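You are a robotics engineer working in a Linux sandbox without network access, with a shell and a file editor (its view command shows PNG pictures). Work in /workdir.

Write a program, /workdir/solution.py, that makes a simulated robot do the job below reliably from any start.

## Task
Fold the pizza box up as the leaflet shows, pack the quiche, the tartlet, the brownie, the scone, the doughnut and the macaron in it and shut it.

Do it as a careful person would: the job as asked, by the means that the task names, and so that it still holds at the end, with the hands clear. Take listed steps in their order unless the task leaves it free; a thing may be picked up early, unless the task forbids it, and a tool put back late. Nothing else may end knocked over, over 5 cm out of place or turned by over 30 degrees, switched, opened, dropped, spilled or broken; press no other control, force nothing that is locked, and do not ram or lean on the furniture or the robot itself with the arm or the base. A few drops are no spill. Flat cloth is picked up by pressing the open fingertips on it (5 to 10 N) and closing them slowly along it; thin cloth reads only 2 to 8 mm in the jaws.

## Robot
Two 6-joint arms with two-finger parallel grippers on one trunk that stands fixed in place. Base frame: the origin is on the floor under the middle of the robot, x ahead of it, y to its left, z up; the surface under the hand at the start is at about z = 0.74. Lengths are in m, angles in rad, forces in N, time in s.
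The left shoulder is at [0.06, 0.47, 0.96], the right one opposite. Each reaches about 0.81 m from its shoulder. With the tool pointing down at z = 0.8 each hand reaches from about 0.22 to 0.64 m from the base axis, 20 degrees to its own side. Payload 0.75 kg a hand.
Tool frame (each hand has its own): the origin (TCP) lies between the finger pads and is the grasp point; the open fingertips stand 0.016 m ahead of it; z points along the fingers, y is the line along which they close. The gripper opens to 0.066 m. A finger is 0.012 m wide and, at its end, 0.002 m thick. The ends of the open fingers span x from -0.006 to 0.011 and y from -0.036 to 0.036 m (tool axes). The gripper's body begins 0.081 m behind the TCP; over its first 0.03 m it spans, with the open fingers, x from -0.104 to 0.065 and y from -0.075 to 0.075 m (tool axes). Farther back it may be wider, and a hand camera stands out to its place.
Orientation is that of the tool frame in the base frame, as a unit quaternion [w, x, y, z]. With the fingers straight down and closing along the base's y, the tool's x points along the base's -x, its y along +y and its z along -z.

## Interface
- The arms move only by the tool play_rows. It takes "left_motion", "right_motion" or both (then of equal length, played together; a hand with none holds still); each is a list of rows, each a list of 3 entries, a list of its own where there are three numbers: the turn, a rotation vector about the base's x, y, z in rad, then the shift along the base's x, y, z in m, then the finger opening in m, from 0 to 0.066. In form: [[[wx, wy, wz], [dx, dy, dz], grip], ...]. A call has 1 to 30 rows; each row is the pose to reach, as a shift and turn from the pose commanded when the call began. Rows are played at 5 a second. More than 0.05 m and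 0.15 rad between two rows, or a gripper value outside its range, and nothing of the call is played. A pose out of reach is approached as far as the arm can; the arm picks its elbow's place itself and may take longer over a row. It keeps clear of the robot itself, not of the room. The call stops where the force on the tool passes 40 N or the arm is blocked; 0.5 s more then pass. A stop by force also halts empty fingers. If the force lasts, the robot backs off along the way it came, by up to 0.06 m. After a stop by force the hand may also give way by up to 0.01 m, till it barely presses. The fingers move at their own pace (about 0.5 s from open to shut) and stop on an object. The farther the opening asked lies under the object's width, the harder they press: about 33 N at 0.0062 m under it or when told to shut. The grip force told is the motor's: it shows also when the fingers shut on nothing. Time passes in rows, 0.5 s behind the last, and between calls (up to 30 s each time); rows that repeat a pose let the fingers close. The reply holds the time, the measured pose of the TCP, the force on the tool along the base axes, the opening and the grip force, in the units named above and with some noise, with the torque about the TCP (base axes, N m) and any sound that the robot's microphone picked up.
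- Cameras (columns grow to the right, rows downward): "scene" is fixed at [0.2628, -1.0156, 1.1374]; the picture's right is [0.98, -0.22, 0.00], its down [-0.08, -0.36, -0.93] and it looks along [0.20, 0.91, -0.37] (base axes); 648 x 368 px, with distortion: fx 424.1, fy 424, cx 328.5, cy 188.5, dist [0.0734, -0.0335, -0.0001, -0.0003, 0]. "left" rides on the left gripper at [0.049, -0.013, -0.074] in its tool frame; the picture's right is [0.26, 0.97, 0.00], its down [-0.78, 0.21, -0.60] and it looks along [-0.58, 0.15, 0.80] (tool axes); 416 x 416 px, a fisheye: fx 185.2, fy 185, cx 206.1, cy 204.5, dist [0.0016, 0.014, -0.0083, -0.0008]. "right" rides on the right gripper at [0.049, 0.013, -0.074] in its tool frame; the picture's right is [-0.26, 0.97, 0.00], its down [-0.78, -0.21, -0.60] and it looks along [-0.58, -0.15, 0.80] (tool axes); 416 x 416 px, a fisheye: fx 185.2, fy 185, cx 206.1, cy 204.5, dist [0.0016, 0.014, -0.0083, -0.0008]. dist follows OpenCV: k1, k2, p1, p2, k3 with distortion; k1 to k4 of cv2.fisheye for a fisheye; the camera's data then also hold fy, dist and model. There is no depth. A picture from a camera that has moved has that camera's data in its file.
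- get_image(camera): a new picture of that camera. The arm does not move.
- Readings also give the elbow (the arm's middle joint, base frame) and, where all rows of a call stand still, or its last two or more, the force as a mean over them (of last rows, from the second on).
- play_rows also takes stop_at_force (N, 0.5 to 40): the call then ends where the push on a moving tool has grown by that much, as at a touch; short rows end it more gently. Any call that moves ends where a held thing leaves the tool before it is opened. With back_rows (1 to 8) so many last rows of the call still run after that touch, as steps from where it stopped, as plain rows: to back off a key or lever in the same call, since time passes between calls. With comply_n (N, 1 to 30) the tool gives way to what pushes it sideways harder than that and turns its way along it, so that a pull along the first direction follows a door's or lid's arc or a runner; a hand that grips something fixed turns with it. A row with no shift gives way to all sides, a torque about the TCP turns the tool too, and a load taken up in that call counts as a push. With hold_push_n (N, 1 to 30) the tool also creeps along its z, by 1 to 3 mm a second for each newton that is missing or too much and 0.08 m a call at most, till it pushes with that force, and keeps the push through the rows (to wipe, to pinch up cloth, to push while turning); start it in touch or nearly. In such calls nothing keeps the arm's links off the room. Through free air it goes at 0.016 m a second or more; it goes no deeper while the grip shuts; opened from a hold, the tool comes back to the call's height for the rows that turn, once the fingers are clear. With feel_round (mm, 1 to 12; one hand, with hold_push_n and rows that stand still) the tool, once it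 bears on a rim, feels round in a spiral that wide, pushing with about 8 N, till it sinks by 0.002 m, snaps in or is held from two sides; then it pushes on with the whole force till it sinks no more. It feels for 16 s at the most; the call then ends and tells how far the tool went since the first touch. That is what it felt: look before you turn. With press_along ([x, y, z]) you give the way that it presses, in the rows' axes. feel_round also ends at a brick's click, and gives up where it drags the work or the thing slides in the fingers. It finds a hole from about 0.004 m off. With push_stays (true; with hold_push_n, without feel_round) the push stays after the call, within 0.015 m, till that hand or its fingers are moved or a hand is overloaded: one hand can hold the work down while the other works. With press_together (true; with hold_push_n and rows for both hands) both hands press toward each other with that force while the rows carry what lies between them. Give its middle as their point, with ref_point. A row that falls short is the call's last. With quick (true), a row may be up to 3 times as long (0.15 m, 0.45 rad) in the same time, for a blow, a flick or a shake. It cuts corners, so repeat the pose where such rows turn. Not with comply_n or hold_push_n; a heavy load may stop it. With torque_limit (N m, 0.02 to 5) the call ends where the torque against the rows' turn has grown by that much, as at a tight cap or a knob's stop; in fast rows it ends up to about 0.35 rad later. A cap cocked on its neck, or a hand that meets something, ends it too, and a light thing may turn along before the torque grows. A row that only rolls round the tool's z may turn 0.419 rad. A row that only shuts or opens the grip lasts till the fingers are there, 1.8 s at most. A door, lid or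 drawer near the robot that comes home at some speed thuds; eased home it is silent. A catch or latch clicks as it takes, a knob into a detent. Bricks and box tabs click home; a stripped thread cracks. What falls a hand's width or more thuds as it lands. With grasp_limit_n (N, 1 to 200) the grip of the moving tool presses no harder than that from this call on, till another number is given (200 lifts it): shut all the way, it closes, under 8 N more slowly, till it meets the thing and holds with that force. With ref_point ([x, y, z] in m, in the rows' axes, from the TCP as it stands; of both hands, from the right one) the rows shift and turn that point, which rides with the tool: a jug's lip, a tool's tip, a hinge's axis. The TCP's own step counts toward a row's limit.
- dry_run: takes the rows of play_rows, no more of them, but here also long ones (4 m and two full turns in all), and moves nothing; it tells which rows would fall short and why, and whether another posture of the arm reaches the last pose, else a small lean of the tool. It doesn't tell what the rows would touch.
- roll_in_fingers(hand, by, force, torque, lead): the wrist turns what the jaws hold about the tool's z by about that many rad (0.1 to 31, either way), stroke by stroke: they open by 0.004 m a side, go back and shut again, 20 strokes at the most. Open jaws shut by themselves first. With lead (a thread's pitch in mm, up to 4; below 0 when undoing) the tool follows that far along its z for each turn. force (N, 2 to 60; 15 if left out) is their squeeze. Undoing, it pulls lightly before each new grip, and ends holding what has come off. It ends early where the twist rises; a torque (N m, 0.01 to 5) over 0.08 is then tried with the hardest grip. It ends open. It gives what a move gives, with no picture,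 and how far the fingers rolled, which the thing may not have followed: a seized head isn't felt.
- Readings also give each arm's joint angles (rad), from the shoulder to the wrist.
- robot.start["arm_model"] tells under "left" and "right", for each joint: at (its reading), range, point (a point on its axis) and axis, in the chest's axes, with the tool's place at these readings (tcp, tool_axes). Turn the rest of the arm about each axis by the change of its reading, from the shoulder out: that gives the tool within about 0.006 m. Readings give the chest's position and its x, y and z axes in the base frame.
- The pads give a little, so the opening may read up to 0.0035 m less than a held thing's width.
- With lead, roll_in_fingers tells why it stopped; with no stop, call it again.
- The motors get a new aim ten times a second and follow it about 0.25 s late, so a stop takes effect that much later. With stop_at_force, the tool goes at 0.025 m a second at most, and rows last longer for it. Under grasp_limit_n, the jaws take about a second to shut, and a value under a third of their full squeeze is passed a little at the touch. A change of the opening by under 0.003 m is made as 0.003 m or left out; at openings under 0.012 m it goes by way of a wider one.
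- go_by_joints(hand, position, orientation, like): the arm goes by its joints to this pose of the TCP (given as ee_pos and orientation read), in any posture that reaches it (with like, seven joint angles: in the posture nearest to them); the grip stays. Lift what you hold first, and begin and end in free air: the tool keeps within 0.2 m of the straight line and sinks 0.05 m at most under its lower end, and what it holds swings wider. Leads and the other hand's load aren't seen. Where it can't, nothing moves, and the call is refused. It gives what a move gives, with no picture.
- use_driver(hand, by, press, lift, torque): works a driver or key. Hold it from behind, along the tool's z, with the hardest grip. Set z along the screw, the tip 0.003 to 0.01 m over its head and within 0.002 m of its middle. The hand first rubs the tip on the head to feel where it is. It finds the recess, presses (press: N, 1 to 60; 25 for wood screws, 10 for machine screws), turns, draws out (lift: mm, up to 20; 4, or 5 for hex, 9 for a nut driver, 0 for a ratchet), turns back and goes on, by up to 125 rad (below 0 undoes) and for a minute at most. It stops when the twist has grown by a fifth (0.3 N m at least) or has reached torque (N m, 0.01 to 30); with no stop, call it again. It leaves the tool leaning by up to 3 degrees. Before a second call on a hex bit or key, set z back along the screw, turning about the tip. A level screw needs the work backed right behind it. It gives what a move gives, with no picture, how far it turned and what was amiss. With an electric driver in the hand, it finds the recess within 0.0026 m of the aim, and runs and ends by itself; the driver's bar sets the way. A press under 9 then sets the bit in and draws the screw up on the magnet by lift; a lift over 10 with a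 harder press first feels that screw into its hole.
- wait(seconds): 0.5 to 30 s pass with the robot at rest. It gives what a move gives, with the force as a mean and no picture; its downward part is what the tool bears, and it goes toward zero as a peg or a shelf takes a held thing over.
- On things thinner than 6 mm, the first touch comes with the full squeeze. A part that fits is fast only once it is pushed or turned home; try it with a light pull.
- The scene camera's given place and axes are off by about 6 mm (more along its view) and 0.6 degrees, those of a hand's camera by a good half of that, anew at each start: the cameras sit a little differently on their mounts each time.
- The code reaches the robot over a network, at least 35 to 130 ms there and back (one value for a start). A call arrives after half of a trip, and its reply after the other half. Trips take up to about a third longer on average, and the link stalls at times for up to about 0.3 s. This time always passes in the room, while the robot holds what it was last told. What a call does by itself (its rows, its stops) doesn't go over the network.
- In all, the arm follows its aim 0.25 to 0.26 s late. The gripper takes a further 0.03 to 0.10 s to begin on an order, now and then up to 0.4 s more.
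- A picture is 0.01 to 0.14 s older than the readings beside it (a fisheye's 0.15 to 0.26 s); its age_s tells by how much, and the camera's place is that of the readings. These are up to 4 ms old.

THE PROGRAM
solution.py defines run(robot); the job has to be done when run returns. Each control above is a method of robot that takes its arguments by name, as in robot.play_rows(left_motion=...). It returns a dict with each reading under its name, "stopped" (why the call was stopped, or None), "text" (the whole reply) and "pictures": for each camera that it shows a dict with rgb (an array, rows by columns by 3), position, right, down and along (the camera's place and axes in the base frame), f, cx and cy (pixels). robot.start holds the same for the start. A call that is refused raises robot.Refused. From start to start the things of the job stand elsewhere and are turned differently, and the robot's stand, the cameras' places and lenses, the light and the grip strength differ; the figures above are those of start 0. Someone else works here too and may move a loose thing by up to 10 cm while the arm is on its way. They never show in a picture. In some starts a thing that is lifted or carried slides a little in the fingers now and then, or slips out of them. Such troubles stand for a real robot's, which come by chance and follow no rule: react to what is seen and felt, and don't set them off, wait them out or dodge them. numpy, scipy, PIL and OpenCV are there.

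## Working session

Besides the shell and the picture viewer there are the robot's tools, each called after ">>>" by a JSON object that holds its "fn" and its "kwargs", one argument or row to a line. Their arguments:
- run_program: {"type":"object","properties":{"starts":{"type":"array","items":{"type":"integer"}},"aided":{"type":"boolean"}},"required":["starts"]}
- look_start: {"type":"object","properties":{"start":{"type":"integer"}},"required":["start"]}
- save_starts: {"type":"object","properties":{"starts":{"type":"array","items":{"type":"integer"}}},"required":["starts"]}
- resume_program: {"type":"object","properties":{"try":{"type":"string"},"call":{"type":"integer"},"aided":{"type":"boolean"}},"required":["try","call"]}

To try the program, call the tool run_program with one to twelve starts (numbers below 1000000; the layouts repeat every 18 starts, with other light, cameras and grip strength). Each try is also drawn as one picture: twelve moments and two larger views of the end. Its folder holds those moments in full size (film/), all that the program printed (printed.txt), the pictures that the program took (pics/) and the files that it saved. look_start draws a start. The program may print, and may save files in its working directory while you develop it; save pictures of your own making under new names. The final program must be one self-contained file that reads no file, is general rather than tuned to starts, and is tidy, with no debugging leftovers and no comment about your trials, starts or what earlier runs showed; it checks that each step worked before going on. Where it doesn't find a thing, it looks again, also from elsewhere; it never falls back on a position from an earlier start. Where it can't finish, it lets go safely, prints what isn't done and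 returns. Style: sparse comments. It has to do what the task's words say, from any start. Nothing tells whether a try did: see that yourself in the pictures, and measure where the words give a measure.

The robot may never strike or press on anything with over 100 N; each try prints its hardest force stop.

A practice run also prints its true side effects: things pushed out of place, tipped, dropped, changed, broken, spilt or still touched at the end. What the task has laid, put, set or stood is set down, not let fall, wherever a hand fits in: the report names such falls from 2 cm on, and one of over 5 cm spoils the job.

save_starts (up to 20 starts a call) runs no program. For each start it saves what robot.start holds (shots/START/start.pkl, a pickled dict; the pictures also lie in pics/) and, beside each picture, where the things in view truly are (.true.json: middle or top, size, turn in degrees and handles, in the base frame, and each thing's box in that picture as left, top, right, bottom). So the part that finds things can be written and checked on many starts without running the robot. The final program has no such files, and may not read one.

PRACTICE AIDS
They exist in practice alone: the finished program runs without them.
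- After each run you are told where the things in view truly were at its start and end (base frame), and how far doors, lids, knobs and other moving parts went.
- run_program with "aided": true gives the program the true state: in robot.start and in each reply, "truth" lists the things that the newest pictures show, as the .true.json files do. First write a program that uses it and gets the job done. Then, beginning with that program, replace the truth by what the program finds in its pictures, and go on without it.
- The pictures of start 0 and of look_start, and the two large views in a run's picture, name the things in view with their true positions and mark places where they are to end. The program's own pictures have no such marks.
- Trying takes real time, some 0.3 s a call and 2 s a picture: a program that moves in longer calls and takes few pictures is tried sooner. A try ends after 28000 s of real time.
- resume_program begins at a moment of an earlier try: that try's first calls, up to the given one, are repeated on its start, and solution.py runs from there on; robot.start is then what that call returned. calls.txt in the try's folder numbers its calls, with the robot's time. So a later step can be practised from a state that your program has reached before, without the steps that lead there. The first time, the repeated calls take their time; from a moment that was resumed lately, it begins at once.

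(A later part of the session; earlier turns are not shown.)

View /workdir/v/a.png

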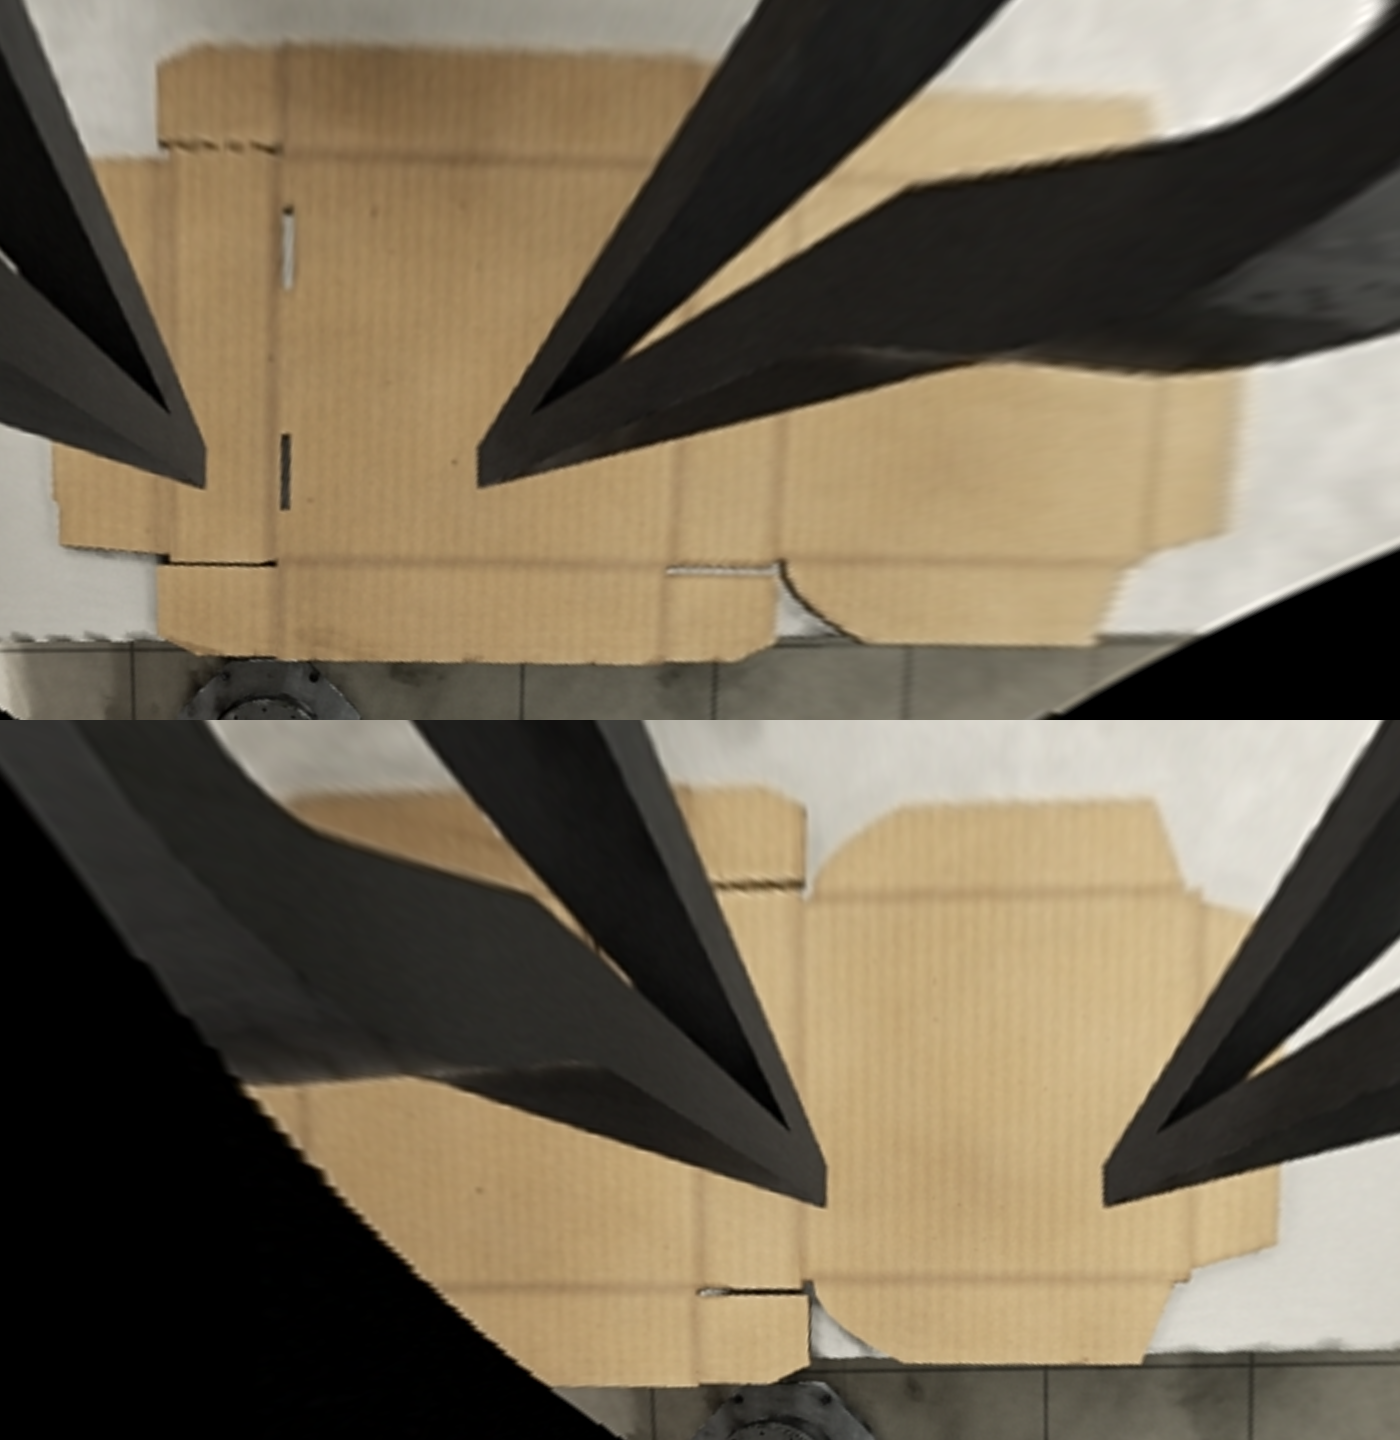

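View /workdir/v/b.png

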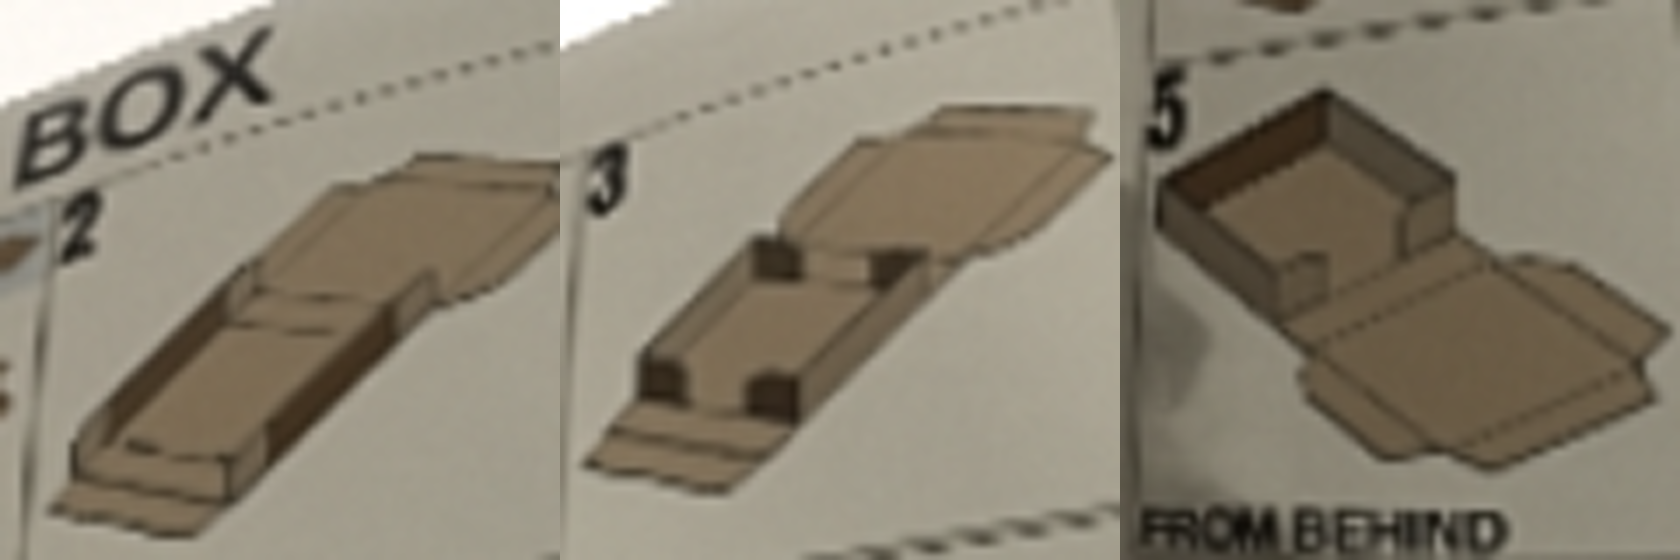

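```bash
cd /workdir; mkdir -p src; cat > src/base.py <<'E'
import numpy as np
import cv2
from scipy.spatial.transform import Rotation as Rot

HANDS = ('left', 'right')
SIGN = {'left': -1.0, 'right': 1.0}
SHOULDER = {'left': np.array([0.06, 0.47, 0.96]), 'right': np.array([0.06, -0.47, 0.96])}
UPPER, BEND, FORE, HAND = 0.3059, np.arctan2(0.06, 0.3), 0.3, 0.1997
Q_LOW = np.array([-3.05, -1.81, 0.04, -3.05, -1.83, -3.05])
Q_HIGH = np.array([3.05, 1.22, 3.10, 3.05, 2.19, 3.05])
EX, EY, EZ = np.eye(3)


def vec(*a):
    return np.array(a, float)


def unit(v):
    v = np.asarray(v, float)
    return v / np.linalg.norm(v)


def rotv(w):
    return Rot.from_rotvec(w).as_matrix()


def logr(R):
    return Rot.from_matrix(R).as_rotvec()


def rx(a):
    c, s = np.cos(a), np.sin(a)
    return np.array([[1, 0, 0], [0, c, -s], [0, s, c]])


def ry(a):
    c, s = np.cos(a), np.sin(a)
    return np.array([[c, 0, s], [0, 1, 0], [-s, 0, c]])


def rz(a):
    c, s = np.cos(a), np.sin(a)
    return np.array([[c, -s, 0], [s, c, 0], [0, 0, 1]])


def frame(R=np.eye(3), p=(0, 0, 0)):
    T = np.eye(4)
    T[:3, :3], T[:3, 3] = R, p
    return T


def inv(T):
    return frame(T[:3, :3].T, -T[:3, :3].T @ T[:3, 3])


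def apply(T, P):
    return np.asarray(P, float) @ T[:3, :3].T + T[:3, 3]


def wrap(a):
    return (a + np.pi) % (2 * np.pi) - np.pi


def blend(A, B, t):
    return frame(rotv(t * logr(B[:3, :3] @ A[:3, :3].T)) @ A[:3, :3], A[:3, 3] + t * (B[:3, 3] - A[:3, 3]))


def chain(hand, q):
    """Tool pose, and a point on and the direction of each joint's axis."""
    s = SIGN[hand]
    R0 = rz(s * q[0])
    p0 = SHOULDER[hand]
    p2 = p0 + R0 @ ry(q[1] + BEND) @ EZ * UPPER
    R2 = R0 @ ry(q[1] + q[2] - np.pi / 2)
    p4 = p2 + R2[:, 0] * FORE
    R3 = R2 @ rx(s * q[3])
    R4 = R3 @ ry(q[4])
    T = frame(R4 @ rx(s * q[5]) @ ry(np.pi / 2), p4 + R4[:, 0] * HAND)
    axes = np.array([s * EZ, R0[:, 1], R0[:, 1], s * R2[:, 0], R3[:, 1], s * R4[:, 0]])
    return T, np.array([p0, p0, p2, p4, p4, p4]), axes


def fk(hand, q):
    return chain(hand, q)[0]


def jacobian(hand, q, point=None):
    T, P, A = chain(hand, q)
    return np.vstack([np.cross(A, (T[:3, 3] if point is None else point) - P).T, A.T])


def stretch(hand, T):
    return np.linalg.norm(T[:3, 3] - HAND * T[:3, 2] - SHOULDER[hand])


def ik(hand, T, near=None):
    s = SIGN[hand]
    w = T[:3, 3] - HAND * T[:3, 2] - SHOULDER[hand]
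    d = min(np.linalg.norm(w), UPPER + FORE - 1e-4)
    yaw = np.arctan2(w[1], w[0])
    lean = np.arctan2(np.hypot(w[0], w[1]), w[2])
    q1 = lean - np.arccos((UPPER**2 + d * d - FORE**2) / (2 * UPPER * d)) - BEND
    q2 = np.pi - np.arccos((UPPER**2 + FORE**2 - d * d) / (2 * UPPER * FORE)) + BEND
    M = (rz(yaw) @ ry(q1 + q2 - np.pi / 2)).T @ T[:3, :3] @ ry(-np.pi / 2)
    a, b, c = np.arctan2(M[1, 0], -M[2, 0]), np.arccos(np.clip(M[0, 0], -1, 1)), np.arctan2(M[0, 1], M[0, 2])
    if near is not None and abs(s * a - near[3]) > abs(s * wrap(a + np.pi) - near[3]):
        a, b, c = wrap(a + np.pi), -b, wrap(c + np.pi)
    q = np.array([s * yaw, q1, q2, s * a, b, s * c])
    if near is not None:
        q[5] = near[5] + wrap(q[5] - near[5])
    return q


def rays(cam, uv):
    """Unit rays of pixels, in the camera's axes."""
    x = (np.asarray(uv, float).reshape(-1, 2) - [cam['cx'], cam['cy']]) / [cam['f'], cam['fy']]
    k = cam['dist']
    if cam['model'] == 'fisheye':
        td = np.linalg.norm(x, axis=1)
        t = td.copy()
        for _ in range(8):
            t = td / (1 + k[0] * t**2 + k[1] * t**4 + k[2] * t**6 + k[3] * t**8)
        return np.c_[x * (np.sin(t) / np.maximum(td, 1e-9))[:, None], np.cos(t)]
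    p = cv2.undistortPoints(x[:, None], np.eye(3), np.array(k, float))[:, 0]
    d = np.c_[p, np.ones(len(p))]
    return d / np.linalg.norm(d, axis=1)[:, None]


def pixels(cam, q):
    """Pixels of points given in the camera's axes."""
    k = cam['dist']
    if cam['model'] == 'fisheye':
        r = np.hypot(q[:, 0], q[:, 1])
        t = np.minimum(np.arctan2(r, q[:, 2]), 1.45)
        td = t * (1 + k[0] * t**2 + k[1] * t**4 + k[2] * t**6 + k[3] * t**8)
        x = q[:, :2] * (td / np.maximum(r, 1e-12))[:, None]
    else:
        x = q[:, :2] / np.maximum(q[:, 2:], 1e-3)
        r2 = np.minimum((x**2).sum(1), 1.5)
        a, b = x[:, 0], x[:, 1]
        s = 1 + k[0] * r2 + k[1] * r2**2 + k[4] * r2**3
        x = np.c_[a * s + 2 * k[2] * a * b + k[3] * (r2 + 2 * a * a), b * s + k[2] * (r2 + 2 * b * b) + 2 * k[3] * a * b]
    return x * [cam['f'], cam['fy']] + [cam['cx'], cam['cy']]


def camera_frame(cam):
    M = np.array([cam['right'], cam['down'], cam['along']], float).T
    return frame(Rot.from_matrix(M).as_matrix(), cam['position'])


def tool_frame(reply, hand):
    w, x, y, z = reply[hand + '_orientation']
    return frame(Rot.from_quat([x, y, z, w]).as_matrix(), reply[hand + '_ee_pos'])


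def joints(reply, hand):
    return np.delete(np.array(reply[hand + '_joint angles'], float), 2)


def aim(along, camera_side):
    """Tool axes from the way the fingers point and the side that the camera is on."""
    z = unit(along)
    x = unit(camera_side - z * np.dot(camera_side, z))
    return np.array([x, np.cross(z, x), z]).T
E
cat > src/devlog.py <<'E'


import pickle as _pk


class Logged:
    def __init__(self, robot):
        self.r, self.log = robot, []
        self.start, self.Refused = robot.start, robot.Refused
        self.log.append(('start', {}, robot.start, None))
        self.note = None

    def __getattr__(self, name):
        def call(**kw):
            r = getattr(self.r, name)(**kw)
            self.log.append((name, kw, r, self.note))
            self.note = None
            return r
        return call

    def save(self):
        _pk.dump(self.log, open('log.pkl', 'wb'))
E
cat > src/exp1.py <<'E'

def run(robot):
    robot = Logged(robot)
    try: job(robot)
    finally: robot.save()

def job(robot):
    cmd = {h: tool_frame(robot.start, h) for h in HANDS}
    grip = {h: 0.066 for h in HANDS}
    last = {}
    def move(h, T, g=None, step=0.04, hold=1, **kw):
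        if g is not None: grip[h] = g
        A = cmd[h]; w = logr(T[:3,:3] @ A[:3,:3].T); d = T[:3,3]-A[:3,3]
        assert stretch(h, T) < 0.6, (h, T, stretch(h, T))
        n = int(max(np.linalg.norm(w)/0.12, np.linalg.norm(d)/step))+1
        rows = [[(w*k/n).tolist(), (d*k/n).tolist(), grip[h]] for k in range(1, n+1)]
        robot.note = (h, T.copy())
        r = robot.play_rows(**{h+'_motion': rows+[rows[-1]]*hold}, **kw)
        cmd[h] = T.copy(); last['r'] = r
        bad = [v for k, v in r.items() if 'reach' in k]
        if bad or r['stopped']: print(h, T[:3,3], bad, r['stopped'])
        return r
    def pic(c):
        robot.get_image(camera=c)
    D = -EZ
    def P(x, y, z, along, side): return frame(aim(vec(*along), vec(*side)), (x, y, z))
    h = 'right'
    for a in [(0.35,-0.15,0.9,(0,0,-1),(-1,0,0)), (0.45,-0.15,0.88,(0,0,-1),(-1,0,0)), (0.42,-0.3,0.88,(-0.3,0,-1),(-1,0,0)), (0.42,-0.45,0.85,(-0.3,0,-1),(-1,0,0)),
              (0.42,-0.45,0.85,(0,0,-1),(0,-1,0)), (0.42,-0.3,0.85,(0,0,-1),(0,-1,0)), (0.42,-0.1,0.85,(0,0,-1),(0,-1,0)), (0.42,-0.05,0.8,(0.2,0.3,-1),(0,-1,0)),
              (0.55,-0.1,0.8,(0.3,0.3,-1),(0,-1,0)), (0.55,-0.3,0.8,(0,0,-1),(0,-1,0)), (0.55,-0.3,0.8,(0,0,-1),(1,-0.5,0)), (0.55,-0.2,0.8,(0.3,0,-1),(1,-0.5,0)), (0.4,-0.2,0.85,(0,0,-1),(0,-1,0)),
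              (0.35,-0.2,0.8,(0.6,0,-1),(-1,0,0)), (0.35,-0.3,0.85,(0,0,-1),(-1,1,0)), (0.42,-0.4,0.85,(0,0,-1),(-0.3,1,0)), (0.35,-0.3,0.9,(0,0,-1),(-1,0,0))]:
        move(h, P(*a)); pic(h)
    h = 'left'
    for a in [(0.35,0.1,0.9,(0,-0.2,-1),(-1,0,0)), (0.35,0.0,0.86,(0,-0.3,-1),(-1,0.5,0)), (0.42,0.0,0.86,(0.1,-0.4,-1),(0,1,0)), (0.42,-0.08,0.82,(0.3,-0.7,-1),(0,1,0)),(0.5,0.0,0.82,(0.5,-0.6,-1),(0,1,0)),(0.35,-0.03,0.8,(0.1,-0.3,-1),(0,1,0)),(0.35,0.05,0.9,(0,-0.1,-1),(0,1,0))]:
        move(h, P(*a)); pic(h)
    # the right gripper, seen by the left camera
    move('left', P(0.35,0.03,0.88,(0,-0.7,-1),(0,1,0)))
    for sd in [(-1,0,0),(-1,-1,0),(0,-1,0),(1,-0.6,0)]:
        move('right', P(0.35,-0.17,0.84,(0,0,-1),sd)); pic('left')
        move('right', P(0.35,-0.17,0.84,(0,0,-1),sd), 0.0, hold=4); pic('left'); pic('right'); grip['right']=0.066
    move('left', P(0.35,0.2,0.9,(0,0,-1),(0,1,0)))
    # press on the card
    for z in list(np.arange(0.775,0.729,-0.003))+list(np.arange(0.733,0.78,0.003)):
        r = move('right', P(0.42,-0.2,z,(0,0,-1),(0,-1,0)), 0.0, hold=0)
        print(round(z,4), r['right_ee_pos'], r['right_wrist_force'])
        if r['stopped']: break
    pic('right')
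E
cat src/base.py src/devlog.py src/exp1.py > solution.py
python3 - <<'E'
import sys;sys.path.insert(0,'src')
from base import *
import pickle
s=pickle.load(open('shots/0/start.pkl','rb'))
L=pickle.load(open('runs/003_start0/log.pkl','rb'))
for r in [s]+[r for r in L if 'clock' in r][1::4]:
  for h in HANDS:
    q=joints(r,h);T=tool_frame(r,h);F=fk(h,q)
    print(h,(F[:3,3]-T[:3,3]).round(4),logr(F[:3,:3]@T[:3,:3].T).round(4),(ik(h,T,q)-q).round(3))
print({k:v for k,v in L[1].items() if k not in('pictures','truth')})
E
```

```text
left [ 0.0003 -0.0004  0.0004] [-0.0016 -0.0014  0.    ] [-0.     0.     0.001 -0.001  0.001 -0.   ]
right [-0.0006  0.0004  0.0002] [0.0011 0.0021 0.001 ] [-0.001 -0.     0.001 -0.002 -0.001  0.   ]
left [ 0.0001 -0.0004  0.0003] [ 0.0001  0.0012 -0.002 ] [-0.    -0.001  0.003 -0.001 -0.003  0.002]
right [ 0.0003 -0.0005 -0.0002] [-0.0017 -0.0002  0.0004] [ 0.001 -0.001  0.001  0.001 -0.001  0.001]
left [-0.     -0.0003  0.0003] [ 0.0001  0.0012 -0.002 ] [-0.    -0.001  0.002 -0.001 -0.002  0.002]
right [-0.0001  0.0001 -0.001 ] [-0.0024  0.002   0.0015] [ 0.    -0.012  0.022 -0.003 -0.012  0.006]
left [ 0.0002 -0.0003 -0.0002] [ 0.0006  0.002  -0.002 ] [-0.    -0.003  0.003 -0.001 -0.002  0.002]
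right [-0.     -0.0005 -0.0013] [-0.0005  0.0021 -0.0017] [ 0.001 -0.002  0.     0.002  0.    -0.003]
{'stopped': None, 'text': 'taken', 'taken': ''}
```

>>> {"fn": "run_program", "kwargs": {
  "starts": [0],
  "aided": true
}}

```text
start 0: the program ran to its end; ended at 96 s after 103 calls; force stops 0; side effects: none; picture: runs/004_start0/film.png
truly, at the start (base frame, m): pizza box middle [0.435, -0.171, 0.741], turned 179.0 degrees; quiche middle [0.557, 0.168, 0.759], turned -24.0 degrees; pizza box inside top [0.435, -0.173, 0.743], turned 179.0 degrees; tartlet middle [0.632, 0.135, 0.759], turned -24.0 degrees; brownie middle [0.59, 0.243, 0.76], turned -24.0 degrees; scone middle [0.665, 0.21, 0.763], turned -24.0 degrees; doughnut middle [0.622, 0.318, 0.761], turned -24.0 degrees; macaron middle [0.697, 0.286, 0.761], turned -24.0 degrees; pizza box right front ear middle [0.316, -0.042, 0.741], turned to -0.0 degrees (shut 90.0, open 0.0); pizza box right side middle [0.313, -0.169, 0.741], turned to 0.0 degrees (shut 90.0, open 0.0); pizza box front wall middle [0.437, -0.045, 0.741], turned to -0.0 degrees (shut 90.0, open 0.0); pizza box wall top middle [0.438, -0.016, 0.741], turned to -0.0 degrees (shut 90.0, open 0.0); pizza box inner wall middle [0.438, 0.012, 0.741], turned to 0.0 degrees (shut 90.0, open 0.0); pastry board middle [0.627, 0.227, 0.745], turned -24.0 degrees; pizza box right back ear middle [0.311, -0.295, 0.741], turned to 0.0 degrees (shut 90.0, open 0.0); pizza box left front ear middle [0.559, -0.046, 0.741], turned to -0.0 degrees (shut 90.0, open 0.0)
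truly, at the end (base frame, m): pizza box middle [0.437, -0.17, 0.741], turned 179.0 degrees; quiche middle [0.557, 0.168, 0.759], turned -24.0 degrees; pizza box inside top [0.437, -0.172, 0.743], turned 179.0 degrees; tartlet middle [0.632, 0.135, 0.759], turned -24.0 degrees; brownie middle [0.59, 0.243, 0.76], turned -24.0 degrees; scone middle [0.665, 0.21, 0.763], turned -24.0 degrees; doughnut middle [0.622, 0.318, 0.761], turned -24.0 degrees; macaron middle [0.697, 0.286, 0.761], turned -24.0 degrees; pizza box back wall middle [0.434, -0.297, 0.741], turned to 0.0 degrees (shut 90.0, open 0.0); pizza box right side middle [0.315, -0.168, 0.742], turned to 0.1 degrees (shut 90.0, open 0.0); pizza box right back ear middle [0.313, -0.294, 0.742], turned to 0.1 degrees (shut 90.0, open 0.0); pizza box left side middle [0.558, -0.172, 0.742], turned to 0.1 degrees (shut 90.0, open 0.0); pizza box left back ear middle [0.556, -0.299, 0.742], turned to 0.1 degrees (shut 90.0, open 0.0); pizza box front wall middle [0.439, -0.043, 0.742], turned to 0.0 degrees (shut 90.0, open 0.0); pizza box right front ear middle [0.318, -0.04, 0.742], turned to -0.0 degrees (shut 90.0, open 0.0); pizza box wall top middle [0.44, -0.015, 0.742], turned to -0.0 degrees (shut 90.0, open 0.0)
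truly, parts that move: pizza box right front ear turns from 90 (shut) to 0 (open) degrees: -0 at the start, -0 to -0 on the way, -0 at the end; pizza box right side turns from 90 (shut) to 0 (open) degrees: 0 at the start, 0 to 0.1 on the way, 0.1 at the end; pizza box front wall turns from 90 (shut) to 0 (open) degrees: -0 at the start, -0 to -0 on the way, 0 at the end; pizza box wall top turns from 90 (shut) to 0 (open) degrees: -0 at the start, -0 to -0 on the way, -0 at the end; pizza box inner wall turns from 90 (shut) to 0 (open) degrees: 0 at the start, 0 to 0 on the way, 0 at the end; pizza box right back ear turns from 90 (shut) to 0 (open) degrees: 0 at the start, 0 to 0.1 on the way, 0.1 at the end; pizza box left front ear turns from 90 (shut) to 0 (open) degrees: -0 at the start, -0 to -0 on the way, -0 at the end; pizza box back wall turns from 90 (shut) to 0 (open) degrees: -0 at the start, -0 to 0.1 on the way, 0 at the end
0.775 [0.4132, -0.2028, 0.7779] [-3.2, -1.8, 1.0]
0.772 [0.4141, -0.2026, 0.7764] [-1.8, -1.6, 1.8]
0.769 [0.4144, -0.2025, 0.7737] [-2.1, -0.9, 0.2]
0.766 [0.4143, -0.2024, 0.7704] [-1.8, -1.3, 0.3]
0.763 [0.4144, -0.2023, 0.767] [-1.9, -1.4, 1.2]
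0.76 [0.4147, -0.2024, 0.7646] [-1.7, -1.8, 1.3]
0.757 [0.4145, -0.2022, 0.7617] [-1.8, -1.0, -0.2]
0.754 [0.4148, -0.2024, 0.7589] [-1.8, -1.6, 1.2]
0.751 [0.4154, -0.2021, 0.7581] [-3.0, -0.6, 3.5]
0.748 [0.4156, -0.202, 0.758] [-3.3, -1.7, 8.8]
0.745 [0.4157, -0.2019, 0.7579] [-6.5, -4.5, 14.4]
0.742 [0.4159, -0.2019, 0.7578] [-7.1, -5.5, 20.3]
0.739 [0.4164, -0.2014, 0.7575] [-8.6, -5.6, 24.3]
0.736 [0.417, -0.2008, 0.7577] [-10.9, -6.7, 28.3]
0.733 [0.4175, -0.2004, 0.7577] [-10.2, -7.5, 29.4]
0.73 [0.418, -0.2001, 0.7577] [-12.3, -10.4, 34.9]
0.733 [0.4181, -0.2, 0.7578] [-11.5, -8.2, 33.2]
0.736 [0.4182, -0.2, 0.7578] [-9.4, -6.0, 28.6]
0.739 [0.4183, -0.1999, 0.7579] [-8.7, -6.4, 23.9]
0.742 [0.4183, -0.1999, 0.758] [-6.9, -5.2, 20.4]
0.745 [0.4183, -0.1999, 0.7581] [-5.4, -2.8, 15.7]
0.748 [0.4182, -0.1999, 0.7582] [-1.8, -0.8, 10.4]
0.751 [0.418, -0.1999, 0.7581] [-0.3, 0.1, 5.3]
0.754 [0.4172, -0.2005, 0.7581] [-0.4, -0.2, 1.0]
0.757 [0.4158, -0.2016, 0.7585] [0.4, 1.4, 0.2]
0.76 [0.4148, -0.2026, 0.7586] [1.8, 1.3, -1.0]
0.763 [0.4135, -0.203, 0.7586] [1.5, 1.5, -1.4]
0.766 [0.4131, -0.2036, 0.7604] [1.7, 0.8, -1.4]
0.769 [0.4134, -0.2038, 0.7638] [3.0, 1.2, -2.1]
0.772 [0.4131, -0.2037, 0.7666] [1.0, 0.8, -1.7]
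0.775 [0.4128, -0.2041, 0.7693] [0.7, 0.4, -1.7]
0.778 [0.4125, -0.2042, 0.7718] [0.6, 0.8, -1.8]
```

```bash
cd /workdir; cat > dv.py <<'E'
import sys;sys.path.insert(0,'/workdir/src')
import pickle,glob,numpy as np,cv2
np.set_printoptions(precision=4,suppress=True,linewidth=170)
def load(n):
    d=glob.glob(f'/workdir/runs/{int(n):03d}_*')[0]
    return pickle.load(open(d+'/log.pkl','rb'))
def shots(L):
    out=[];last=L[0][2]
    for i,(name,kw,r,note) in enumerate(L):
        if 'clock' in r: last=r
        if name=='get_image':
            out.append(dict(i=i,cam=kw['camera'],pic=r['pictures'][kw['camera']],read=last,truth={t['name']:t for t in r.get('truth',[])},note=note))
    return out
def sheet(ims,cols,path='/workdir/v/a.png',scale=1,labels=None):
    ims=[cv2.resize(np.ascontiguousarray(i),None,fx=scale,fy=scale,interpolation=cv2.INTER_CUBIC if scale>=1 else cv2.INTER_AREA) for i in ims]
    H=max(i.shape[0] for i in ims);W=max(i.shape[1] for i in ims)
    rows=(len(ims)+cols-1)//cols
    S=np.zeros((rows*H,cols*W,3),np.uint8)
    for k,i in enumerate(ims):
        cv2.putText(i,str(k if labels is None else labels[k]),(4,18),0,0.6,(255,255,0),2)
        S[k//cols*H:k//cols*H+i.shape[0],k%cols*W:k%cols*W+i.shape[1]]=i
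    cv2.imwrite(path,S[:,:,::-1])
E
python3 -c "
from dv import *
S=shots(load(4));print(len(S))
sheet([S[i]['pic']['rgb'][80:416,40:376] for i in (24,25,27,28,30,31,33,34,35)],3,scale=1.7)
"
```

```text
37
```

View /workdir/v/a.png

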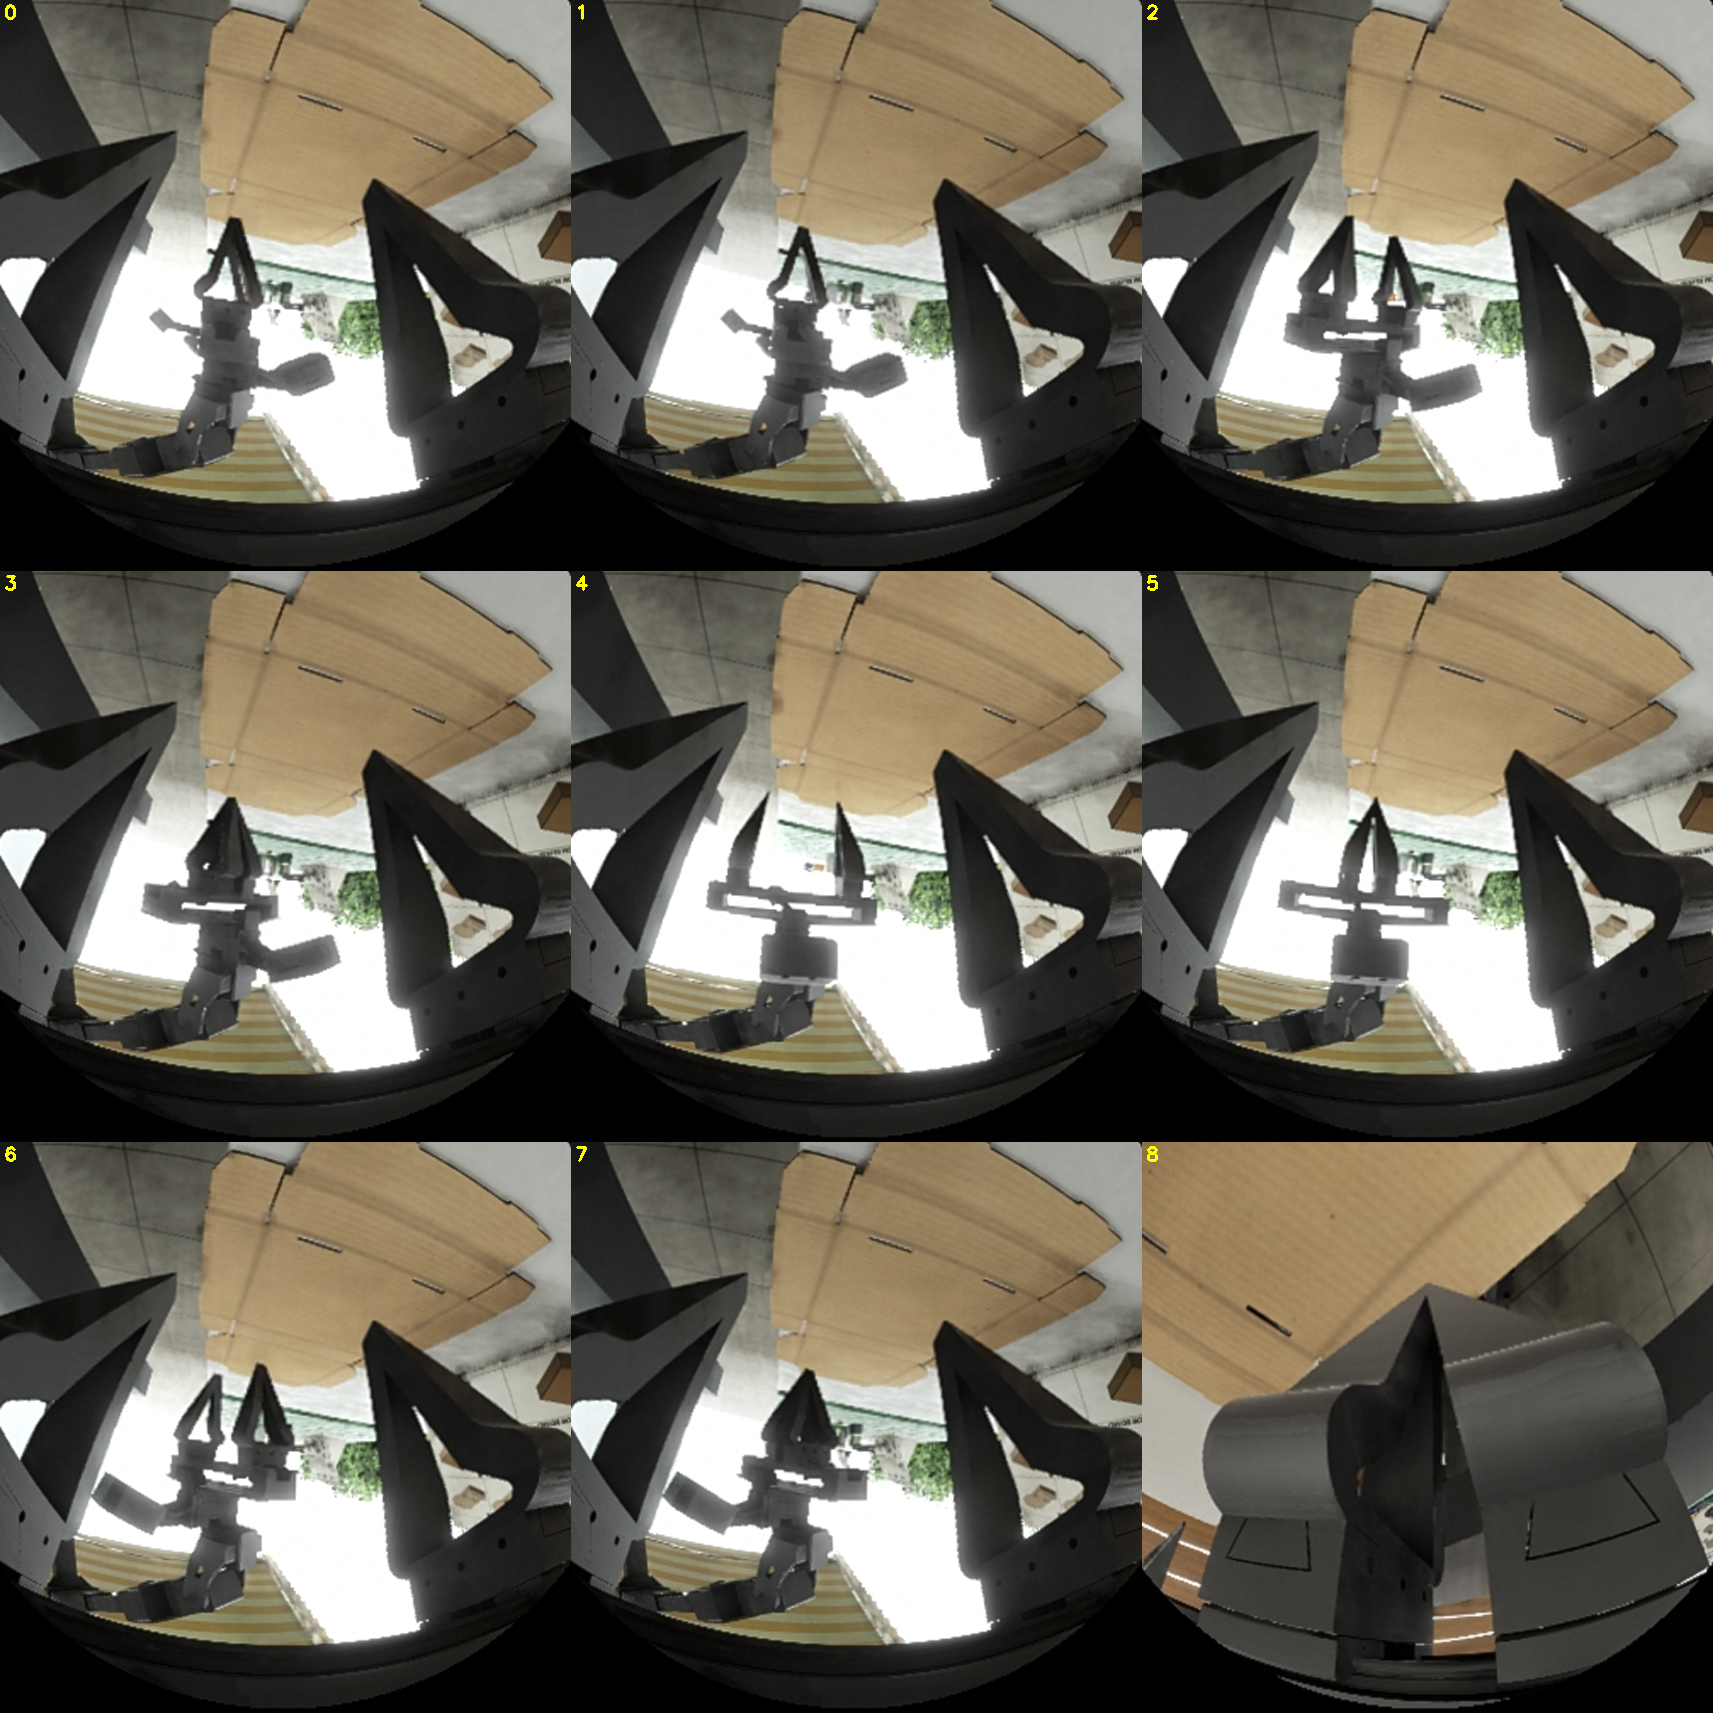

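```bash
cd /workdir; cat > fit0.py <<'E'
from dv import *
from base import *
from scipy.optimize import least_squares
from scipy.ndimage import map_coordinates
PAR=dict(so=0.1465,fe=0.156,fc1=0.137,fc2=0.137,ei=0.0985,be=-0.152,bc1=-0.135,bc2=0.137,iw=0.092,ie=0.205,te=0.208,t0=0.034,t1=0.071,
 wo=0.132,w0=-0.156,w1=-0.198,w2=-0.325,w3=-0.338,f0=0.086,f1=0.073,fend=-0.386,s0=0.034,s1=0.071,sv0=0.092,sv1=0.097,wm=0.118,wv=-0.170)
def segs(p):
    half=[((0,p['ie']),(p['t0'],p['ie'])),((p['t0'],p['te']),(p['t1'],p['te'])),((p['t1'],p['ie']),(p['iw'],p['ie'])),((p['iw'],p['ie']),(p['iw'],0.160)),
      ((p['ei'],p['fe']),(p['fc2'],p['fe'])),((p['fc2'],p['fe']),(p['so'],p['fc1'])),((p['so'],p['fc1']),(p['so'],p['bc1'])),((p['so'],p['bc1']),(p['bc2'],p['be'])),((p['bc2'],p['be']),(0.105,p['be'])),
      ((0.1,p['w0']),(p['wm'],p['wv'])),((p['wm'],p['wv']),(p['wo'],p['w1'])),((p['wo'],p['w1']),(p['wo'],p['w2'])),((p['wo'],p['w2']),(0.092,p['w3'])),((p['f0'],-0.345),(p['f1'],p['fend'])),((p['f1'],p['fend']),(0,p['fend']))]
    return np.array(half+[((-b[0],b[1]),(-a[0],a[1])) for a,b in half])
S0=segs(PAR)
IDX=[(k,t) for k,s in enumerate(S0) for n in [max(1,int(np.linalg.norm(s[1]-s[0])/0.005))] for t in (np.arange(n)+0.5)/n]
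K=np.array([k for k,t in IDX]);TT=np.array([t for k,t in IDX])[:,None]
def samples(p):
    s=segs(p)[K];P=s[:,0]+TT*(s[:,1]-s[:,0]);d=s[:,1]-s[:,0];d/=np.linalg.norm(d,axis=1)[:,None]
    z=np.full((len(P),1),0.0015)
    return np.c_[P,z],np.c_[d,0*z]
def feat(pic):
    f=pic['rgb'].astype(np.float32)
    c=cv2.GaussianBlur(f[...,0]-f[...,2],(0,0),0.7)
    dark=((f.max(2)<95)&(np.abs(f[...,0]-f[...,2])<18)).astype(np.uint8)
    dark=cv2.dilate(cv2.morphologyEx(dark,cv2.MORPH_OPEN,np.ones((5,5))),np.ones((7,7)))
    return c,dark
def match(pic,F,Tcb,p,rad):
    P,D=samples(p);q=apply(Tcb,P);uv=pixels(pic,q);t=pixels(pic,apply(Tcb,P+D*1e-3))-uv
    t/=np.linalg.norm(t,axis=1)[:,None]+1e-9
    n=np.c_[-t[:,1],t[:,0]]
    out=pixels(pic,apply(Tcb,P+np.cross(EZ,D)*1e-3))-uv
    n*=np.sign((n*out).sum(1))[:,None]
    s=np.arange(-rad,rad+.1,0.5);X=uv[:,None]+s[None,:,None]*n[:,None]
    v=map_coordinates(F[0],[X[...,1],X[...,0]],order=1);g=v[:,:-2]-v[:,2:]
    j=g[:,1:-1].argmax(1)+1;i=np.arange(len(j));a,b,c=g[i,j-1],g[i,j],g[i,j+1]
    off=s[1:-1][j]+0.5*np.clip(0.5*(a-c)/np.minimum(a-2*b+c,-1e-6),-1,1)
    hit=uv+off[:,None]*n
    ok=(b>8)&(map_coordinates(F[1],[hit[:,1],hit[:,0]],order=0,cval=1)==0)&(np.hypot(*(hit-207).T)<190)
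    return ok,hit,n
def dT(x): return frame(rotv(x[:3]),x[3:6])
def fitpose(pic,F,Tcb,p,rads=(20,14,8,5,3,3)):
    for rad in rads:
        ok,hit,n=match(pic,F,Tcb,p,rad);P=samples(p)[0][ok]
        f=lambda x:np.r_[((pixels(pic,apply(dT(x)@Tcb,P))-hit[ok])*n[ok]).sum(1),x[:3]*10,x[3:]*100]
        r=least_squares(f,np.zeros(6),loss='cauchy',f_scale=max(rad/5,0.4));Tcb=dT(r.x)@Tcb
    return Tcb,ok.sum(),np.median(np.abs(r.fun))
if __name__=='__main__':
    S=shots(load(4))[:25];Tb=frame(rz(np.radians(-1.1)),(0.4348,-0.1712,0.7415))
    p=dict(PAR);Fs=[feat(s['pic']) for s in S];Ts=[inv(camera_frame(s['pic']))@Tb for s in S]
    free=[k for k in p if k not in('so','s0','s1','sv0','sv1','t0','t1')]
    for it in range(8):
        R=[fitpose(s['pic'],F,T,p,*([] if it==0 else [(4,3)])) for s,F,T in zip(S,Fs,Ts)];Ts=[r[0] for r in R]
        M=[match(s['pic'],F,T,p,4) for s,F,T in zip(S,Fs,Ts)]
        def f(x):
            pp=dict(p);pp.update(zip(free,x));P=samples(pp)[0]
            return np.concatenate([((pixels(s['pic'],apply(T,P))-m[1])*m[2]).sum(1)[m[0]] for s,T,m in zip(S,Ts,M)]+[(x-[PAR[k] for k in free])*300])
        p.update(zip(free,least_squares(f,[p[k] for k in free],loss='cauchy',f_scale=0.5).x))
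    print({k:round(float(v),4) for k,v in p.items()})
    acc=0;W=0
    U,V=np.meshgrid(np.arange(0.16,-0.16,-0.0004),np.arange(0.22,-0.4,-0.0004),indexing='ij');G=np.c_[U.ravel(),V.ravel(),np.full(U.size,0.0015)]
    for s,F,r in zip(S,Fs,R):
        C=camera_frame(s['pic']);Ct=Tb@inv(r[0]);E=Ct@inv(C);tool=tool_frame(s['read'],s['cam']);tt=E@tool
        print(s['cam'],r[1],round(r[2],2),'tool',tool[:3,3],'dpos',(tt-tool)[:3,3]*1e3,'rot',np.degrees(logr(E[:3,:3])).round(1),joints(s['read'],s['cam']).round(2))
        q=apply(r[0],G);uv=pixels(s['pic'],q).astype(np.float32).reshape(*U.shape,2)
        w=(1-cv2.remap(F[1].astype(np.float32),uv[...,0],uv[...,1],1,borderValue=1))*(np.hypot(uv[...,0]-207,uv[...,1]-207)<190)*((inv(r[0])[2,3]/(q**2).sum(1)**1.5)**3).reshape(U.shape)
        acc=acc+cv2.remap(s['pic']['rgb'],uv[...,0],uv[...,1],2)*w[...,None];W=W+w
    im=(acc/(W[...,None]+1e-9)).astype(np.uint8)
    px=lambda a:(int(round((0.22-a[1])/0.0004)),int(round((0.16-a[0])/0.0004)))
    for a in samples(p)[0]: cv2.circle(im,px(a),1,(255,0,0),-1)
    for v in (0.1015,0.1515,0.1585,-0.1015,-0.1515,-0.345): cv2.circle(im,px((0,v)),2,(0,0,255),-1)
    for a in ((0.0965,0),(-0.0965,0),(0.092,-0.25),(-0.092,-0.25),(0.12,0.098),(0.12,-0.098)): cv2.circle(im,px(a),2,(0,0,255),-1)
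    cv2.imwrite('v/a.png',im[:,:,::-1])
    pickle.dump((p,Ts),open('fit0.pkl','wb'))
E
python3 fit0.py
```

```text
{'so': 0.1465, 'fe': 0.1568, 'fc1': 0.1336, 'fc2': 0.1354, 'ei': 0.0985, 'be': -0.1532, 'bc1': -0.128, 'bc2': 0.1351, 'iw': 0.0925, 'ie': 0.2052, 'te': 0.2081, 't0': 0.034, 't1': 0.071, 'wo': 0.134, 'w0': -0.1565, 'w1': -0.2007, 'w2': -0.3204, 'w3': -0.3372, 'f0': 0.087, 'f1': 0.0754, 'fend': -0.3853, 's0': 0.034, 's1': 0.071, 'sv0': 0.092, 'sv1': 0.097, 'wm': 0.1164, 'wv': -0.1706}
right 197 0.16 tool [ 0.3482 -0.1502  0.898 ] dpos [ 1.4265 -9.0432 -1.8286] rot [-0.5  1.7 -0.3] [0.84 0.35 1.65 0.   1.15 0.83]
right 101 0.08 tool [ 0.4444 -0.1525  0.8813] dpos [ 3.4755 -8.0578 -2.2684] rot [-0.   2.1 -0.3] [0.69 0.58 1.32 0.01 1.24 0.68]
right 113 0.11 tool [ 0.4182 -0.3     0.8776] dpos [ 4.6036 -2.2521  2.616 ] rot [ 1.5  2.7 -0.4] [0.38 0.45 1.6  0.13 1.38 0.35]
right 94 0.06 tool [ 0.4168 -0.4483  0.851 ] dpos [3.076  0.1211 1.5346] rot [ 2.3  2.2 -0.8] [0.04 0.4  1.78 0.04 1.27 0.03]
right 177 0.08 tool [ 0.417  -0.4471  0.8511] dpos [ 3.232   3.7851 -0.5565] rot [ 2.3  2.3 -0.8] [ 0.06  0.25  1.99  0.01  0.96 -1.52]
right 129 0.25 tool [ 0.4154 -0.303   0.8538] dpos [ 2.6281  1.9397 -0.4981] rot [ 1.2  2.6 -0.6] [ 0.43  0.33  1.84  0.02  1.   -1.16]
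right 74 0.08 tool [ 0.4167 -0.1042  0.8513] dpos [ 13.1389 -13.8706  -1.7968] rot [2.4 4.6 1.8] [ 0.79  0.69  1.24  0.03  1.25 -0.8 ]
right 63 0.16 tool [ 0.4219 -0.0533  0.8031] dpos [ 2.4808 -7.2498 -0.7208] rot [-0.   1.6 -1.3] [ 0.83  0.69  1.44  0.12  0.7  -0.85]
right 71 0.19 tool [ 0.5441 -0.1039  0.7978] dpos [ 5.0641 -6.9997  1.3056] rot [ 0.2  2.4 -0.5] [ 0.62  0.86  1.15  0.12  0.78 -1.07]
right 127 0.11 tool [ 0.5431 -0.301   0.7914] dpos [3.3683 2.0898 0.5147] rot [ 1.4  2.8 -0.5] [ 0.33  0.8   1.25  0.02  1.15 -1.24]
right 115 0.19 tool [ 0.5435 -0.3049  0.7924] dpos [-1.1257  3.7009  0.1175] rot [ 1.3  3.2 -0.4] [ 0.33  0.79  1.25 -0.01  1.16 -2.33]
right 75 0.16 tool [ 0.5435 -0.203   0.7918] dpos [ 1.2709 -3.0678 -5.9204] rot [ 0.7  3.7 -0.7] [ 0.56  0.78  1.3  -0.2   0.9  -1.99]
right 91 0.1 tool [ 0.3993 -0.2044  0.8475] dpos [ 3.6495 -4.0632  0.7409] rot [ 0.6  2.9 -0.5] [ 0.65  0.45  1.68  0.02  1.06 -0.93]
right 85 0.11 tool [ 0.3513 -0.2005  0.8086] dpos [ 13.567  -15.4588  -0.6557] rot [-2.  -0.3 -2.3] [ 0.96  0.33  2.2  -1.05  0.49  1.87]
right 92 0.07 tool [ 0.3426 -0.3016  0.8497] dpos [-0.4567 -5.6086 -0.5655] rot [-0.2  2.4 -0.9] [ 0.54  0.16  2.14 -0.01  0.86  1.33]
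right 89 0.16 tool [ 0.4131 -0.3988  0.8556] dpos [-3.1798  0.2556 -1.2435] rot [ 0.1  2.3 -0.8] [ 0.2   0.22  2.02 -0.01  0.9   1.48]
right 130 0.11 tool [ 0.3497 -0.3023  0.9034] dpos [ 2.6865 -3.9497  0.2094] rot [ 0.5  2.4 -0.5] [0.52 0.06 2.05 0.02 1.03 0.52]
left 105 0.13 tool [0.3518 0.101  0.9042] dpos [-7.8497 -4.9692  2.019 ] rot [-0.8 -1.8  2. ] [0.85 0.36 1.62 0.14 1.   0.78]
left 177 0.14 tool [0.3488 0.007  0.8575] dpos [-5.3908 -2.6098  1.7352] rot [-1.4 -1.3  1.9] [0.95 0.62 1.35 0.21 0.94 0.42]
left 239 0.13 tool [0.4152 0.003  0.8554] dpos [-0.1224 -2.767   3.574 ] rot [-1.8 -1.1  1.9] [ 0.86  0.71  1.22  0.25  0.89 -0.86]
left 162 0.1 tool [ 0.4185 -0.0748  0.8144] dpos [-0.0661  2.157   4.7234] rot [-2.  -0.5  1.8] [ 0.94  0.87  1.15  0.31  0.53 -0.95]
left 198 0.13 tool [0.4972 0.0034 0.8022] dpos [ 1.2211 -2.5926  5.7987] rot [-2.3 -0.9  1.6] [ 0.79  0.85  1.25  0.18  0.44 -1.04]
left 235 0.13 tool [ 0.3462 -0.023   0.7838] dpos [-0.5265 -4.6555  3.0031] rot [-2.1 -1.   1.6] [ 1.01  0.8   1.29  0.13  0.79 -0.66]
left 272 0.14 tool [0.3466 0.0511 0.8889] dpos [-0.923  -4.4773  2.5636] rot [-1.8 -1.5  1.8] [ 0.94  0.57  1.31  0.09  1.21 -0.66]
left 263 0.12 tool [0.3472 0.0305 0.8709] dpos [ 0.7819 -1.7237  1.6939] rot [-1.  -1.   2.4] [ 0.84  0.47  1.68  0.71  0.67 -1.23]
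```

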